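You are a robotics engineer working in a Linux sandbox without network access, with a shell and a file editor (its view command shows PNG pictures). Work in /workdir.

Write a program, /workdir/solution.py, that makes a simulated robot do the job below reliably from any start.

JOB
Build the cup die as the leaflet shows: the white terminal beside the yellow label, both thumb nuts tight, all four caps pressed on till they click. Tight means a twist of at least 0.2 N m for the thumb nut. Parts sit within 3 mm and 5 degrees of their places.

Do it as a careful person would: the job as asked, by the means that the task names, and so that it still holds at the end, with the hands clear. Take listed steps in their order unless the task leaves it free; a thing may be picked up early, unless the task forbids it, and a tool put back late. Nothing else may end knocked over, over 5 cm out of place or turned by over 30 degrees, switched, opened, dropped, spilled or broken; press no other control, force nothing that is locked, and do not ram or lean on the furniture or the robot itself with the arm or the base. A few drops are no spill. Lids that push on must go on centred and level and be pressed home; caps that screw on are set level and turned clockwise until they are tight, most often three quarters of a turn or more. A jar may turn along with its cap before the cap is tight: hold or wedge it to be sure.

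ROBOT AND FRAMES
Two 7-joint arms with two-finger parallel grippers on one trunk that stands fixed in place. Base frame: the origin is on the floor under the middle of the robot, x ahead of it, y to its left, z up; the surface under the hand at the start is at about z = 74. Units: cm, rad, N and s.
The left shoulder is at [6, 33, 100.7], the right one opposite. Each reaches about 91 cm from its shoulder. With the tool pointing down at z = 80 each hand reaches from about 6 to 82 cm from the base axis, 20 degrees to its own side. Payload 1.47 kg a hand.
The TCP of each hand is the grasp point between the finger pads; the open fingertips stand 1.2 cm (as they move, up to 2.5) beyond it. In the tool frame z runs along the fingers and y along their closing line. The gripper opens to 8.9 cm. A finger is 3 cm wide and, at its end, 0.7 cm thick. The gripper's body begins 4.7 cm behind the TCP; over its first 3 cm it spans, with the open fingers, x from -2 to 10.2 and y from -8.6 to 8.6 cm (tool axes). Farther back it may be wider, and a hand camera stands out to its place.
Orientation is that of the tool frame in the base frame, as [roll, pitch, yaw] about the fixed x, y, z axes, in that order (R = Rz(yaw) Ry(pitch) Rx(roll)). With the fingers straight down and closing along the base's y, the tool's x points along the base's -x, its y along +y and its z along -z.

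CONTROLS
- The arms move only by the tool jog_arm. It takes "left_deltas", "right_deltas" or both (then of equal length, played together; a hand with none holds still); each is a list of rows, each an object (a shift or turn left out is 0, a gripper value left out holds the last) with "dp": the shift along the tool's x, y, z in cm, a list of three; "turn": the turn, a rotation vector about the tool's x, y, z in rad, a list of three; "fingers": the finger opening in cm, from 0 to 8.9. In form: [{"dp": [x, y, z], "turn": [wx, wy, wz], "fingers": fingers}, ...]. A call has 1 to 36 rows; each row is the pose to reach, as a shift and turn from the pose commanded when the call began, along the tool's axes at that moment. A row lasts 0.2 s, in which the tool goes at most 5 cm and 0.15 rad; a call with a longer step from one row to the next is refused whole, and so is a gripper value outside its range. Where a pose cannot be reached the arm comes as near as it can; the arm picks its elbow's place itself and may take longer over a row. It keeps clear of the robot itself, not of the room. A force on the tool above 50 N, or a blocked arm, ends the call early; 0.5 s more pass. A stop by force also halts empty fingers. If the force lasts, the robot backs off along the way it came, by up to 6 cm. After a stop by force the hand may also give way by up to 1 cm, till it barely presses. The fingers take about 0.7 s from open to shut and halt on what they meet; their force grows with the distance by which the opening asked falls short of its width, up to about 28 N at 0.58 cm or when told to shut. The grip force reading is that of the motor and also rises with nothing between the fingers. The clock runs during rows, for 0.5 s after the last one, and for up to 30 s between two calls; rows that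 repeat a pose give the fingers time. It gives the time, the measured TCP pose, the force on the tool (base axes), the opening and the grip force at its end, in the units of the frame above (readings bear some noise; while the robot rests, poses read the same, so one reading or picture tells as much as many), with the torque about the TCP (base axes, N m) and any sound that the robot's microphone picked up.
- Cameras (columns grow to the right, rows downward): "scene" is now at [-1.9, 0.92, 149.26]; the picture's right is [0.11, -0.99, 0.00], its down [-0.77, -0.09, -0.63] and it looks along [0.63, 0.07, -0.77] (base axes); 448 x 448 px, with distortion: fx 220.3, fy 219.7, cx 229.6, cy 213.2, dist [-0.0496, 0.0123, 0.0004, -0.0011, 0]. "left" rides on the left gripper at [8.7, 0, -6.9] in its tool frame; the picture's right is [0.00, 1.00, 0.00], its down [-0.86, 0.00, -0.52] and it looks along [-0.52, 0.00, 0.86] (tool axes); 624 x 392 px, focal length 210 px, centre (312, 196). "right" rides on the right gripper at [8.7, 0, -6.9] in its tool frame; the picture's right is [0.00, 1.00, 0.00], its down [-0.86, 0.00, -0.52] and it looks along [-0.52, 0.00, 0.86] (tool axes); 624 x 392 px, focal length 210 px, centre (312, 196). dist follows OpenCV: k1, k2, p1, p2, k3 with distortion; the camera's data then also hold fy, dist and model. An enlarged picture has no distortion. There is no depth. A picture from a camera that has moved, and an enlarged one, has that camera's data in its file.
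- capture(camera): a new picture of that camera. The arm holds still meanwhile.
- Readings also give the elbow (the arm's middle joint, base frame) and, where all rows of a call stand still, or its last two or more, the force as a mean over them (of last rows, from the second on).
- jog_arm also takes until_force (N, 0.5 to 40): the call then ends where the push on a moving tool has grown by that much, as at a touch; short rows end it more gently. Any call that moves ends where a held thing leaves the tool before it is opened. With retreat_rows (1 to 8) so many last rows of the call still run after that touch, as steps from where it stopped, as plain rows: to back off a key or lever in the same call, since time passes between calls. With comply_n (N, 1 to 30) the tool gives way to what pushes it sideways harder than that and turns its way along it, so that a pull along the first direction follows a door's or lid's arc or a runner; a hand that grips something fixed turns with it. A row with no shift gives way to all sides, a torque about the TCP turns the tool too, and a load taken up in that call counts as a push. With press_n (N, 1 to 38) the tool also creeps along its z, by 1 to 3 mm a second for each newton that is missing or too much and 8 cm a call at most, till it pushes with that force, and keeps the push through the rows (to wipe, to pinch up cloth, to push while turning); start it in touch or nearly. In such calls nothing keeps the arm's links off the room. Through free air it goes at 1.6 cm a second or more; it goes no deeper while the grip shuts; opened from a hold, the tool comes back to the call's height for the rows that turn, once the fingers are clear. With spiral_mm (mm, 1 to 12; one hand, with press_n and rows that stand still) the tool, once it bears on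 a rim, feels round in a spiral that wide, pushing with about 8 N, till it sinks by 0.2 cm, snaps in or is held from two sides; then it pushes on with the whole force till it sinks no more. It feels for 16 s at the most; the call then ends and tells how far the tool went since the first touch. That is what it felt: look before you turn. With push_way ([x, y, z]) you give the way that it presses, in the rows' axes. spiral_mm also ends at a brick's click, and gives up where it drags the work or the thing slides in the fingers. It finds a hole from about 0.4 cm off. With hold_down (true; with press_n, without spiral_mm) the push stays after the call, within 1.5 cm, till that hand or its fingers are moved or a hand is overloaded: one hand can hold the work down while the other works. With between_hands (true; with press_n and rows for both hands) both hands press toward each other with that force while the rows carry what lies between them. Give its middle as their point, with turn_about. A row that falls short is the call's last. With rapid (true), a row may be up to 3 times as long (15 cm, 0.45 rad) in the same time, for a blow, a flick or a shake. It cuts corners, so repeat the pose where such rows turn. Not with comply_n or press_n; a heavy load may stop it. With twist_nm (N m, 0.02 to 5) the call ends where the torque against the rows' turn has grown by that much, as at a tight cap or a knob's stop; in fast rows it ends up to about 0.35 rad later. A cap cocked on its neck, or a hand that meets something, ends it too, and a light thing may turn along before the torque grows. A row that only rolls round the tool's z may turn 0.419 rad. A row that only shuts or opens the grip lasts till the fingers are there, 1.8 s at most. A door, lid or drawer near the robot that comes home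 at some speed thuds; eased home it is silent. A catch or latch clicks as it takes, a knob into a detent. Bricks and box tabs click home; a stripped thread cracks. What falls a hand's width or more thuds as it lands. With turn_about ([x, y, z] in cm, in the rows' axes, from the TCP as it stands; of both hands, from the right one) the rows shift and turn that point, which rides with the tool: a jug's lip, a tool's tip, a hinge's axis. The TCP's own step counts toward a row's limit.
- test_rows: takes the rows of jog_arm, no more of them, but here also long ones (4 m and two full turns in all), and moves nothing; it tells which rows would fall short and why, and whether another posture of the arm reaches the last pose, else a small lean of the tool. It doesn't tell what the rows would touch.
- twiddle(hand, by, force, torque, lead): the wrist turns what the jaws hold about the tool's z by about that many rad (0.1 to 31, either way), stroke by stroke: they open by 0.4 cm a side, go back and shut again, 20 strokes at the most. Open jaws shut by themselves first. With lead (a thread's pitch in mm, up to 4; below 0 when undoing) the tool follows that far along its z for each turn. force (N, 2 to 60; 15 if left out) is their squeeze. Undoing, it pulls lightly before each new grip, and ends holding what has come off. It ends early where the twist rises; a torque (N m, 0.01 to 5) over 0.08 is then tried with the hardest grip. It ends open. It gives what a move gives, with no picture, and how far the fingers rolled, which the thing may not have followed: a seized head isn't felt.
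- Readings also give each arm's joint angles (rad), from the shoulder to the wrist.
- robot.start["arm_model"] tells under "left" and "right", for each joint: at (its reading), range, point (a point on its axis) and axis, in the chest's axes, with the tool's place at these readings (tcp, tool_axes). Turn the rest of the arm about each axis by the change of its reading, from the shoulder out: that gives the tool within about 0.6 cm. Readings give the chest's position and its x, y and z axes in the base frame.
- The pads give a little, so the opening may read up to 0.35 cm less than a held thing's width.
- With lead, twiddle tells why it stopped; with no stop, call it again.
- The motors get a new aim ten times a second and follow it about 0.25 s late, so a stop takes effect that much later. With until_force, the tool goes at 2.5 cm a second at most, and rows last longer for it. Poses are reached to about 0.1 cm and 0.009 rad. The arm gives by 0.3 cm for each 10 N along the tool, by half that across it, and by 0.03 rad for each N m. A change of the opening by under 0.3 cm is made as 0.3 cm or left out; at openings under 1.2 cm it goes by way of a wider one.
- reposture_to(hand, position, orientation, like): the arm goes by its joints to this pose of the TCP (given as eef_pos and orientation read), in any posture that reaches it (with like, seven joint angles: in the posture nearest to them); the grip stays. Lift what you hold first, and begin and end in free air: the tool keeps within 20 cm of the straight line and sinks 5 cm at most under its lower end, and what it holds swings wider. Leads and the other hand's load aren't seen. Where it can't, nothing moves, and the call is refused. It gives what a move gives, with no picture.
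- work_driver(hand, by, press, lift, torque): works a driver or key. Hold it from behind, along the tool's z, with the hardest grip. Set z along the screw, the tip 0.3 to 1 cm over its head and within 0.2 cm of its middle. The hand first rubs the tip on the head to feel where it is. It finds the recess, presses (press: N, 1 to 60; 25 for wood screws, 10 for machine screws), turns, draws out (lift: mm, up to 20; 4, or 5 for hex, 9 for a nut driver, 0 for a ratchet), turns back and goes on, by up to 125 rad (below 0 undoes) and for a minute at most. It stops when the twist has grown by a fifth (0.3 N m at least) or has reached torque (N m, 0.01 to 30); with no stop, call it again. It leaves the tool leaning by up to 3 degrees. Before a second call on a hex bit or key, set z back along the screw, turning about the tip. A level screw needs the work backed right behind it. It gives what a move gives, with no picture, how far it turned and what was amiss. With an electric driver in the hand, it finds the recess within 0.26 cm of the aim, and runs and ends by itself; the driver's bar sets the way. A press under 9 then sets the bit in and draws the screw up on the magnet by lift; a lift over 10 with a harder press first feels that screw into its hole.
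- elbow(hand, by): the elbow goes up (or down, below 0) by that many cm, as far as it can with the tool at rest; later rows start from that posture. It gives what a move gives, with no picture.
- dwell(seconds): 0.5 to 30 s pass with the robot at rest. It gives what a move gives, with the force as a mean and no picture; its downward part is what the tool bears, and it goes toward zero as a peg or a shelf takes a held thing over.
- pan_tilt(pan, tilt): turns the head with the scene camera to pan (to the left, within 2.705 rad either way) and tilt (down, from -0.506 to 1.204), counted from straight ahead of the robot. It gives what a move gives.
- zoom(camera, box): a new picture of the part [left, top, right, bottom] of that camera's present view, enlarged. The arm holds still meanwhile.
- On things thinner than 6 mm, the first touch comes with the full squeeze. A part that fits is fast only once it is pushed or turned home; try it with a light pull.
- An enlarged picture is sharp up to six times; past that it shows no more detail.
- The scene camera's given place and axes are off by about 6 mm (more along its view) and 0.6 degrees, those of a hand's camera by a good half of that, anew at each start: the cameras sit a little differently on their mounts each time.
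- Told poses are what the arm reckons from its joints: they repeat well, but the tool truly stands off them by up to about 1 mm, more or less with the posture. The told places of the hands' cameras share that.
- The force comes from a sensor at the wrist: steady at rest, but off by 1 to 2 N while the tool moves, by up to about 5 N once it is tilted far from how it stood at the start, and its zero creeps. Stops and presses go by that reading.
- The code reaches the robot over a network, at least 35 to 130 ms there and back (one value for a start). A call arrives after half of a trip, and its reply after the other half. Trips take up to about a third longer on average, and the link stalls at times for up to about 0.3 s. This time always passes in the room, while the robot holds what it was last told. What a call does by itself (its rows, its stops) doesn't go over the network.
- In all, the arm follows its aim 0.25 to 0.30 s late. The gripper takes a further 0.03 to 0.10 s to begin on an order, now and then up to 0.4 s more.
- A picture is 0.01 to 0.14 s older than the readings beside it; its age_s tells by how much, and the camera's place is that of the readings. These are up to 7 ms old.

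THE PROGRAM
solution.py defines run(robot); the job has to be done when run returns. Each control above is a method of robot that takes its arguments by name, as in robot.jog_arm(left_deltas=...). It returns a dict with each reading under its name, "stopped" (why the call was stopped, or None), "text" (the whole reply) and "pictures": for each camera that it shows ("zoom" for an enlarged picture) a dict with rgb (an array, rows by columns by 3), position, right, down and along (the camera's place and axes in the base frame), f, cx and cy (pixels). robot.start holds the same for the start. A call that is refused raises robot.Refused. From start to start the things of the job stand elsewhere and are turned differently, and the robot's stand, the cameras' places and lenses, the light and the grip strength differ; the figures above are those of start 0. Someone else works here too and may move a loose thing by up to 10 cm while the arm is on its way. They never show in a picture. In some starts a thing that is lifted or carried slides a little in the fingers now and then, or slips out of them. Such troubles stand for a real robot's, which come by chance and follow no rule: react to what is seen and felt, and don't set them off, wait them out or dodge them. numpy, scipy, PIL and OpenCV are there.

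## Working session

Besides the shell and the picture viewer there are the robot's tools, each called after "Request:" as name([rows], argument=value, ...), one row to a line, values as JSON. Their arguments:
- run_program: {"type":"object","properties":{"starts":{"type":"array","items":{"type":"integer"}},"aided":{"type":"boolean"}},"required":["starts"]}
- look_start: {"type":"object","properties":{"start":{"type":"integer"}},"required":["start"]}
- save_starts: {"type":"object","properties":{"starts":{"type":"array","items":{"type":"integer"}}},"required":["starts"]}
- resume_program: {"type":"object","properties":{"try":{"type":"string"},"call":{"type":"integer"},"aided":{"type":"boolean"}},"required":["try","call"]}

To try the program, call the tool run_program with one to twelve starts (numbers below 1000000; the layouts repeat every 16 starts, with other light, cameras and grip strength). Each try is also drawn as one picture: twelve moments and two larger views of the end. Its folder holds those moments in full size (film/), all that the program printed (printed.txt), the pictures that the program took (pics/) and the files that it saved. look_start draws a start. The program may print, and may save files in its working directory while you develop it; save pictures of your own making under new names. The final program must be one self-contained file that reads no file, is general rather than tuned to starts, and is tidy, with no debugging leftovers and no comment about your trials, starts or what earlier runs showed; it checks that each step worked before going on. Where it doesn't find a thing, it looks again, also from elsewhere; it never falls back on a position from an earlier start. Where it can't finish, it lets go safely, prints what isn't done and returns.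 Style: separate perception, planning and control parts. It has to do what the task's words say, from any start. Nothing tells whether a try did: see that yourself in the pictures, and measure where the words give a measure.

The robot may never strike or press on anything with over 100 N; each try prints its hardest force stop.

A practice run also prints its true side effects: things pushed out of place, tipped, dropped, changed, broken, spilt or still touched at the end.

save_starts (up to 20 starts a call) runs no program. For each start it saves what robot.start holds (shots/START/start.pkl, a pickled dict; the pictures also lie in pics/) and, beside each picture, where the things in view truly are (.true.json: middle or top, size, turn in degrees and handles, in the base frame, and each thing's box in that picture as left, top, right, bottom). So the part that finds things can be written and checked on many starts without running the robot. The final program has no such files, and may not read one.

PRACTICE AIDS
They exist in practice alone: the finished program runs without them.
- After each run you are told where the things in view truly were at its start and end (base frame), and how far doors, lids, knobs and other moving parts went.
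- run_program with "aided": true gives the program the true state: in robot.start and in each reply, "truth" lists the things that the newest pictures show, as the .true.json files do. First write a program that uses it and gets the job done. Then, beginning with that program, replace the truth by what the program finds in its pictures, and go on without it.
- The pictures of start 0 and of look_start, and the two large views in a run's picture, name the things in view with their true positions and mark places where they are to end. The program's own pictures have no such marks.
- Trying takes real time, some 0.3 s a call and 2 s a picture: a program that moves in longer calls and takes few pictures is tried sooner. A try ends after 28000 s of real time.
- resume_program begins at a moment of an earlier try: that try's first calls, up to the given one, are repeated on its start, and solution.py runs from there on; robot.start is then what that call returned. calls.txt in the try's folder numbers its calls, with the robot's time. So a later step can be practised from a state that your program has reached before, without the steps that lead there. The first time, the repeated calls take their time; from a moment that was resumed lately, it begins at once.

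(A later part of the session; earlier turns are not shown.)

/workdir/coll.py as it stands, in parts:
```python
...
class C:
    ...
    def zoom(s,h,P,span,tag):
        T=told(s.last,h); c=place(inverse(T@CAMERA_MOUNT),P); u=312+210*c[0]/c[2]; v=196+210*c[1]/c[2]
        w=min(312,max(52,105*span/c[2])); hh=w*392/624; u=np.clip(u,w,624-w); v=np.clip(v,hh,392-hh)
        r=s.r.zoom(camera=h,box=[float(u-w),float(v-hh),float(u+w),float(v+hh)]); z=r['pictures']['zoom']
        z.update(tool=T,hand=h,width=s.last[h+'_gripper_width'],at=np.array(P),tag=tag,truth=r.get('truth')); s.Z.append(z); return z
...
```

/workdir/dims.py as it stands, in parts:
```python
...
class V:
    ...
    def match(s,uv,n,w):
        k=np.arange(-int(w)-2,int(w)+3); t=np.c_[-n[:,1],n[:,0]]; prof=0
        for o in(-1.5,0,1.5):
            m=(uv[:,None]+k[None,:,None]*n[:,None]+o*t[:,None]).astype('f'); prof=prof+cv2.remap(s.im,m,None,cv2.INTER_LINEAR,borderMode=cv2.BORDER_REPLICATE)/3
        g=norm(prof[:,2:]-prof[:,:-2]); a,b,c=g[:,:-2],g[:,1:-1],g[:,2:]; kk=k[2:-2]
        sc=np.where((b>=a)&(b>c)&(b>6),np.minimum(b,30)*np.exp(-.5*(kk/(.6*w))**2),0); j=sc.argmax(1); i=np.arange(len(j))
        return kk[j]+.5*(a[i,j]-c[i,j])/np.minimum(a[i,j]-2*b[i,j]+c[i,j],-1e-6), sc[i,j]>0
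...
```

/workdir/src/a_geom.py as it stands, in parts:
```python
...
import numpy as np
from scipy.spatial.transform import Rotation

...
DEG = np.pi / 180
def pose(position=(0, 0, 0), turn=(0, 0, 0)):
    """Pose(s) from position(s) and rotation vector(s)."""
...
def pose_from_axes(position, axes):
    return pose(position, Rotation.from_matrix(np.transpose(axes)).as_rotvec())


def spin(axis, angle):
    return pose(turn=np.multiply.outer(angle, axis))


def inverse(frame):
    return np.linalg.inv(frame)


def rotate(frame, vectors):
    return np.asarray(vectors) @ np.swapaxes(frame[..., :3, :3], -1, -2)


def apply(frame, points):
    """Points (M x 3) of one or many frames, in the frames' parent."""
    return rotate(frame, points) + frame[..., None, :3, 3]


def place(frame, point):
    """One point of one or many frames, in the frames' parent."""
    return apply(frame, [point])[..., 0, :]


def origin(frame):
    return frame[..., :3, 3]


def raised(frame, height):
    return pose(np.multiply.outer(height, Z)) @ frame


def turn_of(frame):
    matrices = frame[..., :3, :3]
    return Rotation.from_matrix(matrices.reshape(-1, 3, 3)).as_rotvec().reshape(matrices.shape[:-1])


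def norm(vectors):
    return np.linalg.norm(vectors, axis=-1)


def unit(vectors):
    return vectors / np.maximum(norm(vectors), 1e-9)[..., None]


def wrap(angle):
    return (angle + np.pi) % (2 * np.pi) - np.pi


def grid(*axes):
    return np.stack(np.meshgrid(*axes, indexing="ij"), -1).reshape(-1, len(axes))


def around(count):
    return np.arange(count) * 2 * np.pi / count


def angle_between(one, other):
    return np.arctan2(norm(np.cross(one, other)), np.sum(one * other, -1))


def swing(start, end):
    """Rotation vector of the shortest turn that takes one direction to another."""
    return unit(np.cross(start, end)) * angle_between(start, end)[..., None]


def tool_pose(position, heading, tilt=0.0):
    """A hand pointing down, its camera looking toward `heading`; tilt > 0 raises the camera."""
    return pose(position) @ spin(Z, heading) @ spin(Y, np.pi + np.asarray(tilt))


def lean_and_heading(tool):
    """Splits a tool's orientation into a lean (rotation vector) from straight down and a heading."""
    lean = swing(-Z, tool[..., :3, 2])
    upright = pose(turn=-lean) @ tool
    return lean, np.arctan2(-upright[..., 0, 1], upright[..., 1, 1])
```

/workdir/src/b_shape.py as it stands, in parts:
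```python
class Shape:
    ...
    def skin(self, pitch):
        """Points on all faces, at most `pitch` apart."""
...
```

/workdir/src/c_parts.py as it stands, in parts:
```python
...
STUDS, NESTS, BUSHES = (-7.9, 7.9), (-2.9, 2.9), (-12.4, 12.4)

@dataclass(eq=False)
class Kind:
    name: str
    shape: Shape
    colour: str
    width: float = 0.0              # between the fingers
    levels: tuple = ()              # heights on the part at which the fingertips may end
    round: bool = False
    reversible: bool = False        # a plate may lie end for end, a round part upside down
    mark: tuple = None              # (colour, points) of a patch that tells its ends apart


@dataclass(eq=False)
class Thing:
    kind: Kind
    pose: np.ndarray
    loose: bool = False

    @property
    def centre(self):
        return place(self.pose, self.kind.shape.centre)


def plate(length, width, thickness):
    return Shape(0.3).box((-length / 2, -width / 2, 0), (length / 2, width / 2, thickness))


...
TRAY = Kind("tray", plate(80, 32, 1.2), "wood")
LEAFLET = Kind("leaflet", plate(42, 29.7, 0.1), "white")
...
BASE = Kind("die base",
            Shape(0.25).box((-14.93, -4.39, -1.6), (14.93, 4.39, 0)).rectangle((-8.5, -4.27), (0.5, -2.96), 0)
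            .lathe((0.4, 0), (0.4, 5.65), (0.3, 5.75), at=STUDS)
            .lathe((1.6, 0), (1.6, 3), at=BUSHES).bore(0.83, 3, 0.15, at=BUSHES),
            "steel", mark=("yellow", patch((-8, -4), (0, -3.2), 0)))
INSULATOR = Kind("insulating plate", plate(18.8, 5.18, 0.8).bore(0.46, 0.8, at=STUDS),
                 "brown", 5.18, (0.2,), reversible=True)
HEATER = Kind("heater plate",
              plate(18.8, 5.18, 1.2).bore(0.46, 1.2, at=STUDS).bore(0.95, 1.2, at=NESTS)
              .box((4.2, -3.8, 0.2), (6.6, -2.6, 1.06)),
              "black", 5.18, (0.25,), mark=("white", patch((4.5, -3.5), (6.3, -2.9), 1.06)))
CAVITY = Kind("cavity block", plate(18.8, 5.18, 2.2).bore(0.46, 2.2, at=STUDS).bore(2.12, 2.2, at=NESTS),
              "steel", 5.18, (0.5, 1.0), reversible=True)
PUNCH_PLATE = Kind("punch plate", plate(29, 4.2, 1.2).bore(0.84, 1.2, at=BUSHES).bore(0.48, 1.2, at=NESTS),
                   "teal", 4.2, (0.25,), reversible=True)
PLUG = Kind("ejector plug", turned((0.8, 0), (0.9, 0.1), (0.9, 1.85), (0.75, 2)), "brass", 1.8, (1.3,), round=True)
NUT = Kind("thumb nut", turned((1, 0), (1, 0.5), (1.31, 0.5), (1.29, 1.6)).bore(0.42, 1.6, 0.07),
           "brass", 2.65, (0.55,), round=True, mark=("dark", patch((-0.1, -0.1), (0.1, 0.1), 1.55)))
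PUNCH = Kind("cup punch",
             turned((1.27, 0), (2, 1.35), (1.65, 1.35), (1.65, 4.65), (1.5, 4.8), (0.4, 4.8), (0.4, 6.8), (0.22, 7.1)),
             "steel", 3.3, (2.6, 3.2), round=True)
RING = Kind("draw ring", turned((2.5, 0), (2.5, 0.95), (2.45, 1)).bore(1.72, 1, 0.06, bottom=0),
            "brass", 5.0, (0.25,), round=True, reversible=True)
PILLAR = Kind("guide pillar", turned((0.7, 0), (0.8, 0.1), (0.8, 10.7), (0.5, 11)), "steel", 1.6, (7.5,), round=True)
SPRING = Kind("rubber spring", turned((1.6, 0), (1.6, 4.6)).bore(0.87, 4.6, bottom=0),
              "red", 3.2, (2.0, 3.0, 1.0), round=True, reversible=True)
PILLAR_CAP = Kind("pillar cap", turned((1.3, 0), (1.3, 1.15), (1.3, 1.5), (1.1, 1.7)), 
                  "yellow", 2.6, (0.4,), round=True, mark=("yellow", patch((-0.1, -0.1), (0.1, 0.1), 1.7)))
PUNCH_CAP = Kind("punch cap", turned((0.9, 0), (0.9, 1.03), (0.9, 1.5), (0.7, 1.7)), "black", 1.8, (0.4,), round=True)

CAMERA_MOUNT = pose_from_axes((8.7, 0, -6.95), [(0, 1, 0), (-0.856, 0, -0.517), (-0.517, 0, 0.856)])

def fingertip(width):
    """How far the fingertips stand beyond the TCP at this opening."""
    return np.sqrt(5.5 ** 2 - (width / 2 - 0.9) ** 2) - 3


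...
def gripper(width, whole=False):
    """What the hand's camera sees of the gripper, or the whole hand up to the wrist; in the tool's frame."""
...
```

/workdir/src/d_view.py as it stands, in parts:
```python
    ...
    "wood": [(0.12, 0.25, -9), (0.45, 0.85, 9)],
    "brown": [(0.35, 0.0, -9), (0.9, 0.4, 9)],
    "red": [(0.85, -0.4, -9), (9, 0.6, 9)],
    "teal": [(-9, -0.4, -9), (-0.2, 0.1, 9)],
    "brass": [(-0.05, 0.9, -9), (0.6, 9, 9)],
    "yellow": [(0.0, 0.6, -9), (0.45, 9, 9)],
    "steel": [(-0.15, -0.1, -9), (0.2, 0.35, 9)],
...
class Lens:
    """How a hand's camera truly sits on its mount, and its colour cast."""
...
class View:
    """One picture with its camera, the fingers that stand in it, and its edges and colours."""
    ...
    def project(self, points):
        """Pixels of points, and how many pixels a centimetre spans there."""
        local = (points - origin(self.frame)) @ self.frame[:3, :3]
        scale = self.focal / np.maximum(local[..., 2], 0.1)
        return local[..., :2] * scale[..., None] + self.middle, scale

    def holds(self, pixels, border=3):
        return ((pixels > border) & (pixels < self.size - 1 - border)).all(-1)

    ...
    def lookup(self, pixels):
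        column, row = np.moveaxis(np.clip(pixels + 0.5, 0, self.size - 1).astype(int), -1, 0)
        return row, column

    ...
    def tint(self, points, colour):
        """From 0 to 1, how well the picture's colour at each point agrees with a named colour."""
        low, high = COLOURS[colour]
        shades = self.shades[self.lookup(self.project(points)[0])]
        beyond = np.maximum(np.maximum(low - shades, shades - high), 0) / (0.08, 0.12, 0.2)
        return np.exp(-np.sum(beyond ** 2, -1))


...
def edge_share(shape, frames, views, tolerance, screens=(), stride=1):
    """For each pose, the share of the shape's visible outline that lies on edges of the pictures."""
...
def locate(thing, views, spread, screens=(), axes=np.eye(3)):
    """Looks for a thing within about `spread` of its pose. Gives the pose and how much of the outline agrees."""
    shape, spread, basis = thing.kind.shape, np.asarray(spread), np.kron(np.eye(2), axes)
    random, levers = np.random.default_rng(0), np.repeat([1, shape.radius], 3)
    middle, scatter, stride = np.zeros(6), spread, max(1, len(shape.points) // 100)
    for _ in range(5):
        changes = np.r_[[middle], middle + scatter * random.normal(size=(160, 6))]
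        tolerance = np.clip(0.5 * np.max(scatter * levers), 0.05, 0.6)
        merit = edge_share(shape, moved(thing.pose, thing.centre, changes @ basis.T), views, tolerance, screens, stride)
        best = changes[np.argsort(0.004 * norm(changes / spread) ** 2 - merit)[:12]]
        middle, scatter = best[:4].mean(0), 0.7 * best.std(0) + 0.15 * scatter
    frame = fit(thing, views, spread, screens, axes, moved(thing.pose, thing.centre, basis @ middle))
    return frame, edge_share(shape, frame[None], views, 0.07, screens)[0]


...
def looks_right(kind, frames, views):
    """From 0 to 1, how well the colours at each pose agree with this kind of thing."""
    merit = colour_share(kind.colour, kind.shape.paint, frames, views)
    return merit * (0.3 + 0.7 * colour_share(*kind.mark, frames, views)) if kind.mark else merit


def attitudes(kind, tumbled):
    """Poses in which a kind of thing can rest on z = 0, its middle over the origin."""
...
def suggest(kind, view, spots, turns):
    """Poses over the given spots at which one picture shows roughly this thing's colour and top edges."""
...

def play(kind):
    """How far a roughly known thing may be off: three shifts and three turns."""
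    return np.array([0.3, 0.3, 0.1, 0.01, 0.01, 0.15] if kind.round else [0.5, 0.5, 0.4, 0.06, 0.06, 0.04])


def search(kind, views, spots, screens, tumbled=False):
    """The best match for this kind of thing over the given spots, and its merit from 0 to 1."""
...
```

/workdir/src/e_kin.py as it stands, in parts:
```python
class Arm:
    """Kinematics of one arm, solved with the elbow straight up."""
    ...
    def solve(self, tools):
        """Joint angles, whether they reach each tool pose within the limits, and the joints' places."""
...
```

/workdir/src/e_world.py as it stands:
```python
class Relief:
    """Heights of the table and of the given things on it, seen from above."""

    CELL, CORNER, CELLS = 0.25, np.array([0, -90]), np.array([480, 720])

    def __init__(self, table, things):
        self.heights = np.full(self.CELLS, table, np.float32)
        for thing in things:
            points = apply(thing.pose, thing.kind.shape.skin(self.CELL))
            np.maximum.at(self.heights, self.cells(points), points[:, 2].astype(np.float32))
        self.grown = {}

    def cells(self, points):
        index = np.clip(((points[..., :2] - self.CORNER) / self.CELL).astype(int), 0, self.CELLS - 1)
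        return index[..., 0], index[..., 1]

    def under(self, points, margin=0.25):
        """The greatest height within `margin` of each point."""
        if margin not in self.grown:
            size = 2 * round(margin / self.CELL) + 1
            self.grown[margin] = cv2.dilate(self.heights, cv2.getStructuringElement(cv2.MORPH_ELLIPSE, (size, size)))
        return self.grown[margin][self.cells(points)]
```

View /workdir/v/a.png

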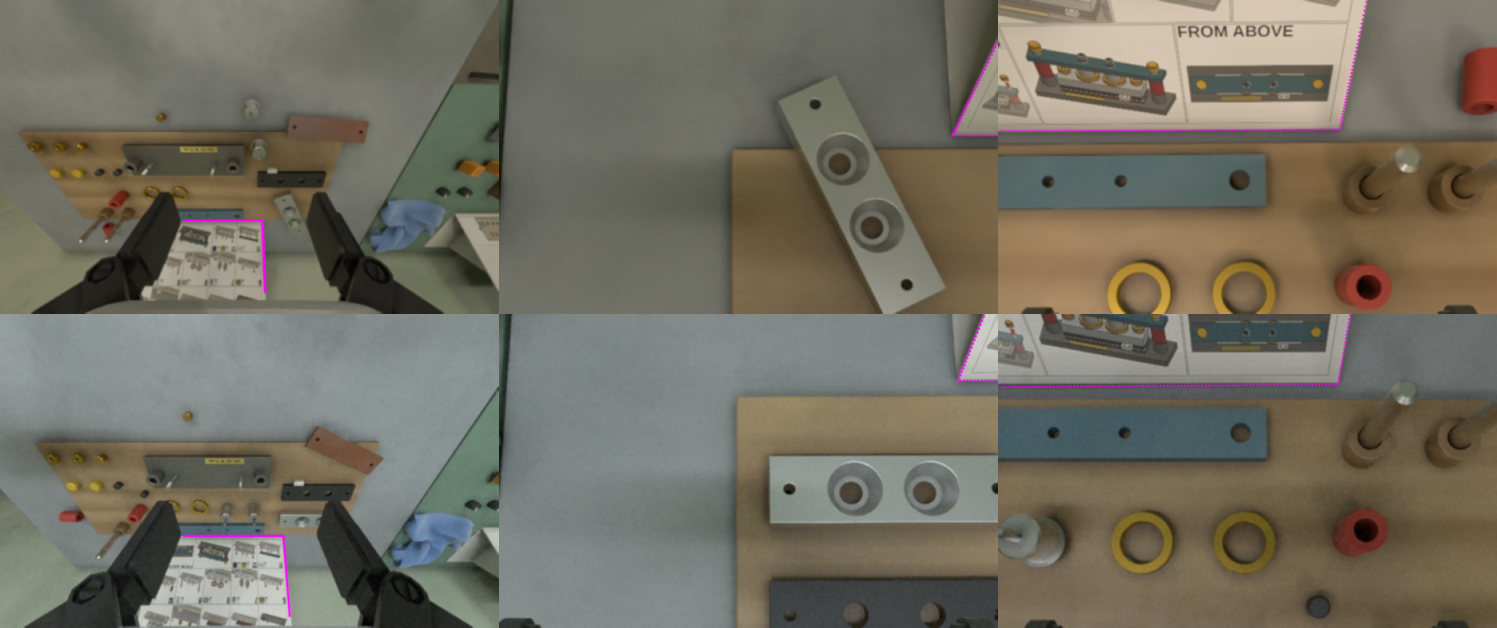

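```bash
cd /workdir && python3 - <<'E'
s=open('src/d_view.py').read()
s=s.replace('''    "brown": [(0.35, 0.0, -9), (0.9, 0.4, 9)],''','''    "brown": [(0.28, 0.0, -9), (0.8, 0.3, 9)],''')
s=s.replace('''(0.85, -0.4, -9), (9, 0.6, 9)''','''(0.75, -0.3, -9), (9, 0.6, 9)''').replace('''(-0.2, 0.1, 9)]''','''(-0.18, 0.1, 9)]''')
s=s.replace('''[(-0.05, 0.9, -9), (0.6, 9, 9)]''','''[(0.05, 0.85, -9), (0.55, 9, 9)]''').replace('''[(0.0, 0.6, -9), (0.45, 9, 9)]''','''[(0.05, 0.7, -9), (0.45, 9, 9)]''')
s=s.replace('''        shades = self.shades[self.lookup(self.project(points)[0])]
''','''        pixels = self.lookup(self.project(points)[0])
        shades = self.shades[pixels]
''').replace('''        return np.exp(-np.sum(beyond ** 2, -1))
''','''        glare = colour in ("brass", "steel") and self.rgb[pixels].max(-1, initial=0) > 235
        return np.maximum(np.exp(-np.sum(beyond ** 2, -1)), glare)
''')
s=s.replace('''    return frame, edge_share(shape, frame[None], views, 0.07, screens)[0]
''','''    if thing.kind.round:
        frame = pose(origin(frame), swing(thing.pose[:3, 2], frame[:3, 2])) @ pose(turn=turn_of(thing.pose))
    return frame, edge_share(shape, frame[None], views, 0.07, screens)[0]
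''')
a=s.index('def play(kind)')
s=s[:a]+'''def play(kind):
    """How far a roughly known, resting thing may be off: three shifts and three turns."""
    return np.array([0.3, 0.3, 0.08, 0.01, 0.01, 0.12] if kind.round else [0.5, 0.5, 0.12, 0.02, 0.02, 0.03])


'''
open('src/d_view.py','w').write(s)
E
cat >> src/e_world.py <<'E'
class World:
    """What is known of the table and the things on it."""

    AREA = np.array([(24, -60), (90, 60)])
    SURE = 0.42     # the merit from which a match counts

    def __init__(self):
        self.table = 74.0
        self.things = []
        self.base = None

    def others(self, *without):
        return [thing for thing in self.things if thing not in without]

    def screens(self, *without):
        return [thing for thing in self.others(*without) if thing.kind is not TRAY]

    def relief(self, *without):
        return Relief(self.table, self.others(*without))

    def loose(self, kind):
        return [thing for thing in self.things if thing.kind is kind and thing.loose]

    def spots(self, step, middle=None, reach=99, on_die=False):
        """Free places at which a thing may rest; with `on_die`, also those on top of the fixed things."""
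        low, high = self.AREA if middle is None else np.clip([middle[:2] - reach, middle[:2] + reach], *self.AREA)
        spots = grid(np.arange(low[0], high[0], step), np.arange(low[1], high[1], step), [0.0])
        ground = [thing for thing in self.things if thing.kind is TRAY or (on_die and not thing.loose)]
        spots[:, 2] = Relief(self.table, ground).under(spots, 0)
        return spots[self.relief().under(spots) < spots[:, 2] + (2 if on_die else 0.3)]

    def settled(self, thing):
        """The pose in which a plate comes to rest where it is: flat, or leaning on an edge."""
        shape, (low, high) = thing.kind.shape, thing.kind.shape.boxes[0]
        flat = pose(turn=swing(thing.pose[:3, 2], Z)) @ pose(turn=turn_of(thing.pose))
        sole = rotate(flat, grid(*(np.arange(low[i] + 0.1, high[i], 0.25) for i in range(2)), [0]))
        middle = place(thing.pose, high[2] * Z)
        heights = self.relief(thing).under(middle + sole, 0)
        height, *slope = linprog([1, 0, 0], -np.c_[np.ones(len(sole)), sole[:, :2]], -heights, bounds=(None, None)).x
        leaning = pose(turn=swing(Z, unit(Z - (*slope, 0)))) @ flat
        return pose((*(middle - high[2] * leaning[:3, 2])[:2], height)) @ leaning

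    def refine(self, thing, views):
        """Corrects the pose of a resting thing; gives the merit of the match."""
        screens = self.screens(thing)
        thing.pose, share = locate(thing, views, play(thing.kind), screens)
        if thing.kind.levels and not thing.kind.round:
            frame, other = locate(replace(thing, pose=self.settled(thing)), views, play(thing.kind) / 2, screens)
            if other > share - 0.1:
                thing.pose, share = frame, other
        return share * looks_right(thing.kind, thing.pose[None], views)[0]

    def taken(self, thing):
        """Whether a like thing is already known in that place."""
        return any(other.kind is thing.kind and norm(other.centre - thing.centre) < 0.8 * max(thing.kind.width, 2)
                   for other in self.others(thing))

    def best_match(self, kind, frames, views):
        """Refines the likeliest of the given poses; gives the thing if one of them is a match."""
        stride, tolerance = max(1, len(kind.shape.points) // 60), 0.25 if kind.round else 0.5
        merits = looks_right(kind, frames, views) * edge_share(kind.shape, frames, views, tolerance, self.screens(), stride)
        best, best_merit = None, self.SURE
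        for _ in range(6):
            if merits.max(initial=0) < 0.8 * best_merit:
                break
            thing = Thing(kind, frames[merits.argmax()], loose=bool(kind.levels))
            alike = norm(turn_of(frames @ inverse(thing.pose))) < 0.3
            merits[alike & (norm(origin(frames) - origin(thing.pose)) < 1)] = 0
            merit = self.refine(thing, views)
            if merit > best_merit and not self.taken(thing):
                best, best_merit = thing, merit
        return best

    def search(self, kind, views, middle=None, reach=99, tumbled=False):
        """Looks for one more thing of a kind in the pictures, and takes note of it if it is there."""
        turns = attitudes(kind, tumbled)
        spots = self.spots(0.4 if kind.round else 0.7, middle, reach, on_die=tumbled and middle is not None)
        if kind is BASE:
            spots += TRAY.shape.high[2] * Z
        thing = self.best_match(kind, np.concatenate([suggest(kind, view, spots, turns) for view in views]), views)
        if thing:
            self.things.append(thing)
        return thing

    def search_furniture(self, views):
        """Finds the tray under the base and the leaflet behind it; both stand square to the base."""
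        ground = self.base.pose @ pose((0, 0, BASE.shape.low[2] - TRAY.shape.high[2]))
        self.table = origin(ground)[2]
        easel = raised(spin(X, 60 * DEG) @ pose(-LEAFLET.shape.low[1] * Y), 0.4)
        for kind, stance, depths in ((TRAY, pose(), (-12, 12)), (LEAFLET, easel, (10, 45))):
            frames = ground @ pose(grid(np.arange(-20, 21), np.arange(*depths, 0.7), [0])) @ stance
            thing = self.best_match(kind, frames, views)
            if thing is None:
                return False
            self.things.append(thing)
        return True

    def note_pillar(self, holder, views):
        """Takes note of the pillar in a holder, if there is one."""
        pillar = Thing(PILLAR, holder.pose, loose=True)
        pillar.pose, share = locate(pillar, views, (0.1, 0.1, 0.1, 0.015, 0.015, 0.01), self.screens())
        if share > self.SURE:
            self.things.append(pillar)


E
sed -i 's/^from scipy.spatial.transform import Rotation/from scipy.optimize import linprog\nfrom scipy.spatial.transform import Rotation/' src/a_geom.py
git mv -k x y 2>/dev/null; mv src/e_kin.py src/f_kin.py; sed -i "s/'e_kin'/'f_kin'/" coll.py
python3 - <<'E'
s=open('/workdir/src/f_kin.py').read()
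s='''# ======================================================================================
# Planning
# ======================================================================================

'''+"\n"+s
s=s.rstrip()+'''

    def strain(self, tools):
        """How awkward each tool pose is for the arm; infinite where it is out of reach."""
        joints, reached, _ = self.solve(tools)
        stretch, fold, wrist, roll = joints[:, 3], joints[:, 3], np.abs(joints[:, 5]), np.abs(joints[:, 6])
        reached &= (fold < 2.75) & (roll < 2.75) & (np.abs(joints[:, 4]) < 2.4) & (joints[:, 5] > -1.4)
        excess = [2 * (0.85 - stretch), 2 * (fold - 2.5), 2 * (0.35 - wrist), 1.5 * (roll - 2.2)]
        return np.where(reached, np.maximum(excess, 0).sum(0) + 0.05 * roll, np.inf)


'''
open('/workdir/src/f_kin.py','w').write(s)
E
cat > src/g_plan.py <<'E'
def probes(width, held=None, hold=None, pitch=0.7):
    """Points on the hand, and on a thing held at the pose `hold`, in the tool's frame."""
    points = gripper(round(width, 1), True).shape.skin(pitch)
    return points if held is None else np.r_[points, apply(hold, held.kind.shape.skin(pitch))]


def headroom(relief, tools, points, margin):
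    """For each tool pose, the least height of the points over whatever lies within `margin` of them."""
    chunks = [apply(chunk, points) for chunk in np.array_split(tools, len(tools) // 200 + 1)]
    return np.concatenate([(chunk[..., 2] - relief.under(chunk, margin)).min(1) for chunk in chunks])


def hand_costs(arm, relief, tools, width, opening, rise):
    """What it costs to have the hand at each pose around a thing that wide, and `rise` above it."""
    shape, tools = tools.shape[:-2], tools.reshape(-1, 4, 4)
    shut = probes(width)
    points = np.r_[probes(opening), shut[shut[:, 2] > 0]]
    points = points[(points[:, 2] > -9) | (np.arange(len(points)) % 5 == 0)]
    costs, left = np.full(len(tools), np.inf), np.flatnonzero(tools[:, 2, 2] < -0.25)
    left = left[norm(origin(tools[left]) - 20 * tools[left, :3, 2] - arm.shoulder) < 80]
    left = left[headroom(relief, tools[left], points[points[:, 2] > 0], 0.25) > 0.06]
    left = left[headroom(relief, tools[left], points, 0.25) > 0.06]
    if len(left):
        crowding = sum(0.5 * (headroom(relief, tools[left], points, margin) < 0.06) for margin in (0.5, 1.0, 1.75))
        crowding += 3 * np.maximum(1 - headroom(relief, tools[left], points[points[:, 2] < -3], 0.75), 0)
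        lean = angle_between(tools[left, :3, 2], -Z)
        costs[left] = crowding + 2 * lean + np.maximum(arm.strain(tools[left]), arm.strain(raised(tools[left], rise)))
    return costs.reshape(shape)


@lru_cache(maxsize=None)
def symmetries(kind, flips=False):
    """Turns of a thing after which it is as good as before."""
    if not kind.round:
        return spin(Z, around(2 if kind.reversible else 1))
    turns, centre = spin(Z, around(24)), kind.shape.centre[2] * Z
    return np.r_[turns, turns @ pose(centre, np.pi * Y) @ pose(-centre)] if flips and kind.reversible else turns


@lru_cache(maxsize=None)
def grasps(kind):
    """Tool poses in a thing's frame at which the fingers can hold it, and what each costs."""
    depth, tip = min(0.9, kind.width / 2 - 0.35), fingertip(kind.width)
    levels = np.array(kind.levels)
    if kind.round:
        level, tilt = grid(range(len(levels)), np.r_[-8, 8, np.arange(-165, 181, 15)] * DEG).T
        tools = tool_pose(np.outer(levels[level.astype(int)] + depth, Z), 0.0, tilt) @ pose((depth - tip) * Z)
        return tools, 0.2 * level
    length = kind.shape.high[0]
    level, offset, end, tilt, roll = grid(range(len(levels)), np.linspace(-0.6, 0.6, 7) * length,
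                                          around(1 if kind.reversible else 2), np.arange(-30, 46, 15) * DEG,
                                          np.arange(-10, 11, 5) * DEG).T
    tools = pose(np.outer(offset, X), np.outer(roll, X)) @ tool_pose((0, 0, 0), end, tilt)
    corners = apply(tools, grid((-1.5, 1.5), (-kind.width / 2, kind.width / 2), [tip])).reshape(-1, 2, 2, 3)
    lowest = np.take_along_axis(corners, corners[..., 2].argmin(1)[:, None, :, None], 1)[:, 0]
    tools = raised(tools, levels[level.astype(int)] - lowest[..., 2].max(1))
    tools = pose(np.outer(offset - (lowest[..., 0].mean(1) + corners[..., 0].mean((1, 2))) / 2, X)) @ tools
    costs = 0.2 * level + 0.45 * np.abs(offset) + 12 * np.abs(roll) + 1.5 * np.abs(tilt)
    if kind is HEATER:
        costs[offset > 2] = np.inf      # the terminal is in the way
    return tools, costs


@dataclass
class Pick:
    cost: float
    hand: object
    tool: np.ndarray
    direct: bool        # whether the thing can go straight to its place from this grasp


def opening_for(kind):
    return kind.width + 1.4


def plan_pick(hands, world, thing, seat, rise):
    """The best way to take a thing: so that it can go to its seat, or else to a better place for a new grasp."""
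    kind, relief, plans = thing.kind, world.relief(thing), []
    tools, costs = grasps(kind)
    central = np.flatnonzero((np.abs(origin(tools)[:, 0]) < 3.5) & (costs < 3) & (tools[:, 2, 2] < -kind.upright))
    lying = angle_between(thing.pose[:3, 2], Z) > 0.6
    for hand in hands:
        picks = thing.pose @ symmetries(kind, lying)[:, None] @ tools
        pick_costs = costs + hand_costs(hand.arm, relief, picks, kind.width, opening_for(kind), 5)
        pick_costs += 0.3 * hand.parked + 0.03 * norm(turn_of(picks @ inverse(hand.tool))) * (not hand.parked)
        put_costs = np.full(len(tools), np.inf)
        put_costs[central] = hand_costs(hand.arm, relief, seat @ symmetries(kind)[:, None] @ tools[central],
                                        kind.width, kind.width + 0.8, rise).min(0)
        detour = 4 + 3 * np.maximum(angle_between(tools[:, :3, 2], -Z) - 0.6, 0)
        total = pick_costs + np.minimum(put_costs, detour)
        best = np.unravel_index(total.argmin(), total.shape)
        plans.append(Pick(total[best], hand, picks[best], put_costs[best[1]] < detour[best[1]]))
    best = min(plans, key=lambda plan: plan.cost)
    return best if np.isfinite(best.cost) else None


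def plan_put(hand, world, goals, rise, extra=0.0):
    """Of the poses that the held thing may be brought to, the one that suits the hand best."""
    kind, tools = hand.held.kind, goals @ inverse(hand.hold)
    relief = world.relief(hand.held)
    costs = extra + np.minimum(*(hand_costs(hand.arm, relief, raised(tools, drop), kind.width, kind.width + 0.8, rise)
                                 + 3 * drop for drop in (0.0, 0.4)))
    costs += 0.05 * norm(turn_of(tools @ inverse(hand.tool)))
    return goals[costs.argmin()] if np.isfinite(costs.min()) else None


def plan_rest(hands, hand, world, seat):
    """A free place near the robot to set the held thing down, the right way up if that can be done."""
    kind, relief = hand.held.kind, world.relief(hand.held)
    spots = grid(np.arange(34, 68, 2.0), np.arange(-40, 41, 2.0), [0.0])
    spots[:, 2] = relief.under(spots)
    sides = np.max([norm(spots[:, :2] - each.arm.shoulder[:2]) for each in hands], 0)
    costs = 0.03 * norm(spots - hand.held.centre) + 0.2 * np.maximum(sides - 62, 0) * (norm(origin(seat)[:2] - hand.arm.shoulder[:2]) > 62)
    costs[(spots[:, 2] > world.table + 1.5) | (norm(spots[:, :2] - hand.arm.shoulder[:2]) > 64)] = np.inf
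    turns = attitudes(kind, False) @ symmetries(kind) if kind.round else attitudes(kind, False)[::3]
    stances = [turns if kind.round or not kind.reversible else np.r_[turns, spin(Z, np.pi) @ turns]]
    if kind.round:
        stances.append(spin(Z, around(24)) @ pose(turn=swing(hand.hold[2, :3] * -1, Z)))
        stances[1] = raised(stances[1], -apply(stances[1], kind.shape.points)[..., 2].min(1))
    for turns in stances:
        goals = (pose(spots)[:, None] @ turns).reshape(-1, 4, 4)
        extra = np.repeat(costs, len(turns))
        goals, extra = goals[np.isfinite(extra)], extra[np.isfinite(extra)]
        sole = apply(goals, kind.shape.skin(2.0)[::3])
        ground = relief.under(origin(goals))[:, None]
        level = (np.abs(relief.under(sole, 1.0) - ground).max(1) < 0.3) & (relief.under(sole, 0).min(1) > ground[:, 0] - 0.3)
        extra += 2 * (relief.under(origin(goals), kind.width / 2 + 3) > ground[:, 0] + 0.3)
        some = np.flatnonzero(level)[np.argsort(extra[level], kind="stable")[:480]]
        goal = plan_put(hand, world, goals[some], 3, extra[some]) if len(some) else None
        if goal is not None:
            return goal
    return None


def plan_view(hand, world, point, distance, heading=np.pi, tilt=20 * DEG):
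    """A tool pose from which the camera sees a point past the fingers, near the wished heading and tilt."""
    turns, tilts = grid(wrap(around(24)), np.arange(-15, 51, 5) * DEG).T
    tools = tool_pose((0, 0, 0), heading + turns, tilts)
    tools[:, :3, 3] = point - place(tools @ CAMERA_MOUNT, distance * unit(Z - 0.16 * Y))
    costs = np.abs(turns) + 2 * np.abs(tilts - tilt) + hand.arm.strain(tools)
    costs[headroom(world.relief(), tools, probes(hand.width, pitch=1.5), 2.0) < 2] = np.inf
    return tools[costs.argmin()] if np.isfinite(costs.min()) else None


def glide(start, goal, shares, turn=None):
    """Poses between two tool poses; the heading changes by `turn`, else the short way."""
    (lean, heading), (last_lean, last_heading) = lean_and_heading(start), lean_and_heading(goal)
    turn = wrap(last_heading - heading) if turn is None else turn
    places = origin(start) + np.outer(shares, origin(goal) - origin(start))
    return pose(places, lean + np.outer(shares, last_lean - lean)) @ tool_pose((0, 0, 0), heading + shares * turn)


def paced(path, stride, turn=0.13):
    """Rows along a finely drawn path that start and end gently, at most `stride` and `turn` apart."""
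    steps = inverse(path[:-1]) @ path[1:]
    clock = np.r_[0, np.cumsum(np.maximum(norm(origin(steps)) / stride, norm(turn_of(steps)) / turn) + 1e-9)]
    if clock[-1] < 1e-3:
        return path[-1:]
    speeds = np.ones(int(clock[-1]) + 2)
    speeds[[0, -1]] = 0.5
    marks = np.interp(np.cumsum(speeds) / speeds.sum() * clock[-1], clock, np.arange(len(path)))
    before = np.minimum(marks.astype(int), len(steps) - 1)
    shares = (marks - before)[:, None]
    return path[before] @ pose(shares * origin(steps[before]), shares * turn_of(steps[before]))


def straight(start, goal, stride):
    return paced(glide(start, goal, np.linspace(0, 1, 12)), stride)


def plan_route(hand, world, goal, clearance, stride):
    """Rows that go straight up, over everything in the way as low as `clearance` allows, and straight down."""
    relief, start = world.relief(hand.held), hand.tool
    points = probes(hand.width, hand.held, hand.hold)
    joints, _, _ = hand.arm.solve(goal)
    wanted = hand.arm.sense * (hand.joints[6] - joints[0, 6])
    turn = wanted + wrap(lean_and_heading(goal)[1] - lean_and_heading(start)[1] - wanted)
    shares, routes = np.linspace(0, 1, 61), []
    inward = unit((hand.arm.shoulder - (origin(start) + origin(goal)) / 2) * (1, 1, 0))
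    for late, bow in grid((0, -0.6, 0.6), (0, 6, 14)):
        path = glide(start, goal, np.clip((shares - max(late, 0)) / (1 - abs(late)), 0, 1), turn)
        path[:, :3, 3] = origin(glide(start, goal, shares)) + bow * np.outer(np.sin(np.pi * shares), inward)
        heights = origin(path)[:, 2] + clearance - headroom(relief, path, points, 1.25)
        heights[[0, -1]] = np.maximum(heights[[0, -1]], origin(path[[0, -1]])[:, 2])
        gone = np.r_[0, np.cumsum(norm(np.diff(apply(path, points[::40])[..., :2], axis=0)).max(1))]
        heights = np.max(heights - 1.2 * np.maximum(np.abs(gone - gone[:, None]) - 1.5, 0), 1)
        path[:, 2, 3] = np.minimum(np.maximum.accumulate(heights), np.maximum.accumulate(heights[::-1])[::-1])
        misses = np.sum(~hand.arm.solve(path[::3])[1])
        routes.append((misses, len(routes), path))
        if not misses:
            break
    path = min(routes)[2]
    return np.concatenate([straight(start, path[0], stride * 0.6), paced(path, stride), straight(path[-1], goal, stride * 0.6)])


E
cat > src/h_hand.py <<'E'
# ======================================================================================
# Control
# ======================================================================================


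class Mishap(Exception):
    """Something went wrong that a new attempt may mend."""


class Hand:
    """One arm with its gripper and camera."""

    GIVE = 0.03     # cm by which the arm yields to a push of 1 N along the tool

    def __init__(self, robot, side):
        start = robot.start
        self.robot, self.side, self.reply = robot, side, start
        self.arm = Arm(start["arm_model"][side], pose_from_axes(start["chest position"], start["chest axes"]))
        self.lens = Lens()
        self.first_view = View(start["pictures"][side], self.lens, self.width)
        self.bias = np.zeros(3)         # from the told TCP to that which goes with the camera's told place
        self.tool = self.reckoned()     # the pose that was last commanded
        self.held = self.hold = None    # the thing in the fingers, and its pose in the tool's frame
        self.parked = False

    def read(self, name):
        return self.reply[f"{self.side}_{name}"]

    @property
    def width(self):
        return float(np.clip(self.read("gripper_width"), 0, 8.9))

    @property
    def joints(self):
        return self.read("joint angles")

    def reckoned(self):
        return pose(self.read("eef_pos") + self.bias, Rotation.from_euler("xyz", self.read("orientation")).as_rotvec())

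    def resync(self):
        """Takes the pose at which the tool has stopped as the commanded one."""
        now = self.reckoned()
        self.tool = now if norm(turn_of(now @ inverse(self.tool))) > 0.015 else pose(origin(now), turn_of(self.tool))

    def follow(self, path, fingers=None, **options):
        """Moves through the poses, one a row; gives whether it got to the end."""
        for chunk in np.array_split(path, (len(path) + 35) // 36):
            steps = inverse(self.tool) @ chunk
            rows = [{"dp": shift.tolist(), "turn": turn.tolist()} for shift, turn in zip(origin(steps), turn_of(steps))]
            if fingers is not None:
                rows = [dict(row, fingers=float(fingers)) for row in rows]
            self.reply = self.robot.jog_arm(**{f"{self.side}_deltas": rows}, **options)
            self.tool = chunk[-1]
            miss = inverse(self.tool) @ self.reckoned()
            if self.reply["stopped"] or norm(origin(miss)) > 0.7 or norm(turn_of(miss)) > 0.05:
                self.resync()
                return False
        return True

    def move(self, path, fingers=None):
        """Moves through free air and comes to rest."""
        self.parked = False
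        if not self.follow(np.r_[path, path[-1:]], fingers):
            raise Mishap(f"the {self.side} hand was stopped on its way")

    def shift(self, goal, stride=1.5):
        self.move(straight(self.tool, goal, stride))

    def feel(self, goal, force, stride=0.3):
        """Moves slowly toward a pose till the push has grown by `force`; gives how far short it stopped."""
        self.follow(straight(self.tool, goal, stride), until_force=force)
        self.resync()
        return float(norm(origin(goal) - origin(self.tool)))

    def grip(self, opening):
        self.follow(self.tool[None], opening)

    def press(self, force, spiral=None):
        """Pushes straight down with this force, feeling round for a hole if asked, and takes the push off again."""
        idle = self.read("force")[2]
        options = {"spiral_mm": spiral} if spiral else {}
        self.follow(np.repeat(self.tool[None], 10, 0), press_n=force, push_way=(-self.tool[2, :3]).tolist(), **options)
        text = self.reply["text"]
        for _ in range(4):
            push = self.read("force")[2] - idle
            if push < 2.5:
                break
            self.follow(raised(self.tool, self.GIVE * push * np.array([0.5, 1, 1])))
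        self.resync()
        return text

    def twiddle(self, angle, **options):
        self.reply = self.robot.twiddle(hand=self.side, by=angle, **options)
        self.resync()
        return self.reply["text"]

    def picture(self, point, span):
        """An enlarged picture, `span` cm wide around a point."""
        plain = self.first_view
        seen = place(inverse(self.tool @ CAMERA_MOUNT @ self.lens.error), point)
        scale = plain.focal / max(seen[2], 1)
        half = plain.size / 2 * np.clip(span * scale / plain.size[0], 1 / 6, 1)
        middle = np.clip(plain.middle + scale * seen[:2], half, plain.size - half)
        reply = self.robot.zoom(camera=self.side, box=np.r_[middle - half, middle + half].tolist())
        view = View(reply["pictures"]["zoom"], self.lens, self.width)
        self.tool, self.bias = view.tool, origin(view.tool) - self.read("eef_pos")
        return view

    def balance_colours(self, table):
        """Takes the camera's colour cast from the grey table in front of the robot."""
        view = self.first_view
        pixels = view.project(grid(np.arange(26, 46), np.arange(-40, 41), [table]))[0]
        grey = np.median(view.rgb[view.lookup(pixels[view.holds(pixels)])], 0)
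        self.lens.grey = grey / grey[1]


E
python3 - <<'E'
s=open('/workdir/src/c_parts.py').read()
s=s.replace('''    mark: tuple = None ''','''    upright: float = 0.8            # cosine of the most that the hand may lean when it puts the part in
    mark: tuple = None ''')
s=s.replace('''"brass", 2.65, (0.55,), round=True,''','''"brass", 2.65, (0.55,), round=True, upright=0.999,''')
s=s.replace('"brass", 1.8, (1.3,), round','"brass", 1.8, (1.35, 0.8), round').replace('"steel", 1.6, (7.5,), round','"steel", 1.6, (7.5, 6.0), round')
s=s.replace('"brass", 5.0, (0.25,)','"brass", 5.0, (0.25, 0.55)').replace('2.6, (0.4,)','2.6, (0.4, 0.9)').replace('1.8, (0.4,)','1.8, (0.4, 0.9)')
s=s.replace('5.18, (0.2,)','5.18, (0.2, 0.4)').replace('5.18, (0.25,)','5.18, (0.25, 0.6)').replace('4.2, (0.25,)','4.2, (0.25, 0.65)')
s=s.replace('''CAMERA_MOUNT =''','''
@dataclass(eq=False)
class Step:
    """One part of the leaflet: its place on the base, and what it is lined up with at which height."""
    kind: Kind
    x: float
    z: float
    guide: Kind
    entry: float
    part: Thing = None      # once it is in

    @property
    def name(self):
        return self.kind.name if not self.x else f"{'left' if self.x < 0 else 'right'} {self.kind.name}"


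def leaflet():
    table = [(INSULATOR, [0], 0.0, BASE, 5.75), (HEATER, [0], 0.8, BASE, 5.75), (PLUG, NESTS, 0.8, HEATER, 2.0),
             (CAVITY, [0], 2.0, BASE, 5.75), (NUT, STUDS, 4.2, BASE, 5.75), (PUNCH, NESTS, 2.82, CAVITY, 4.2),
             (RING, NESTS, 4.2, PUNCH, 7.62), (PILLAR, BUSHES, 0.0, BASE, 3.0), (SPRING, BUSHES, 3.0, PILLAR, 11.0),
             (PUNCH_PLATE, [0], 7.6, BASE, 11.0), (PILLAR_CAP, BUSHES, 9.85, PUNCH_PLATE, 11.0),
             (PUNCH_CAP, NESTS, 8.8, PUNCH_PLATE, 9.92)]
    return [Step(kind, x, *rest) for kind, places, *rest in table for x in places]


CAMERA_MOUNT =''')
open('/workdir/src/c_parts.py','w').write(s)
E
```

```text
(no output)
```

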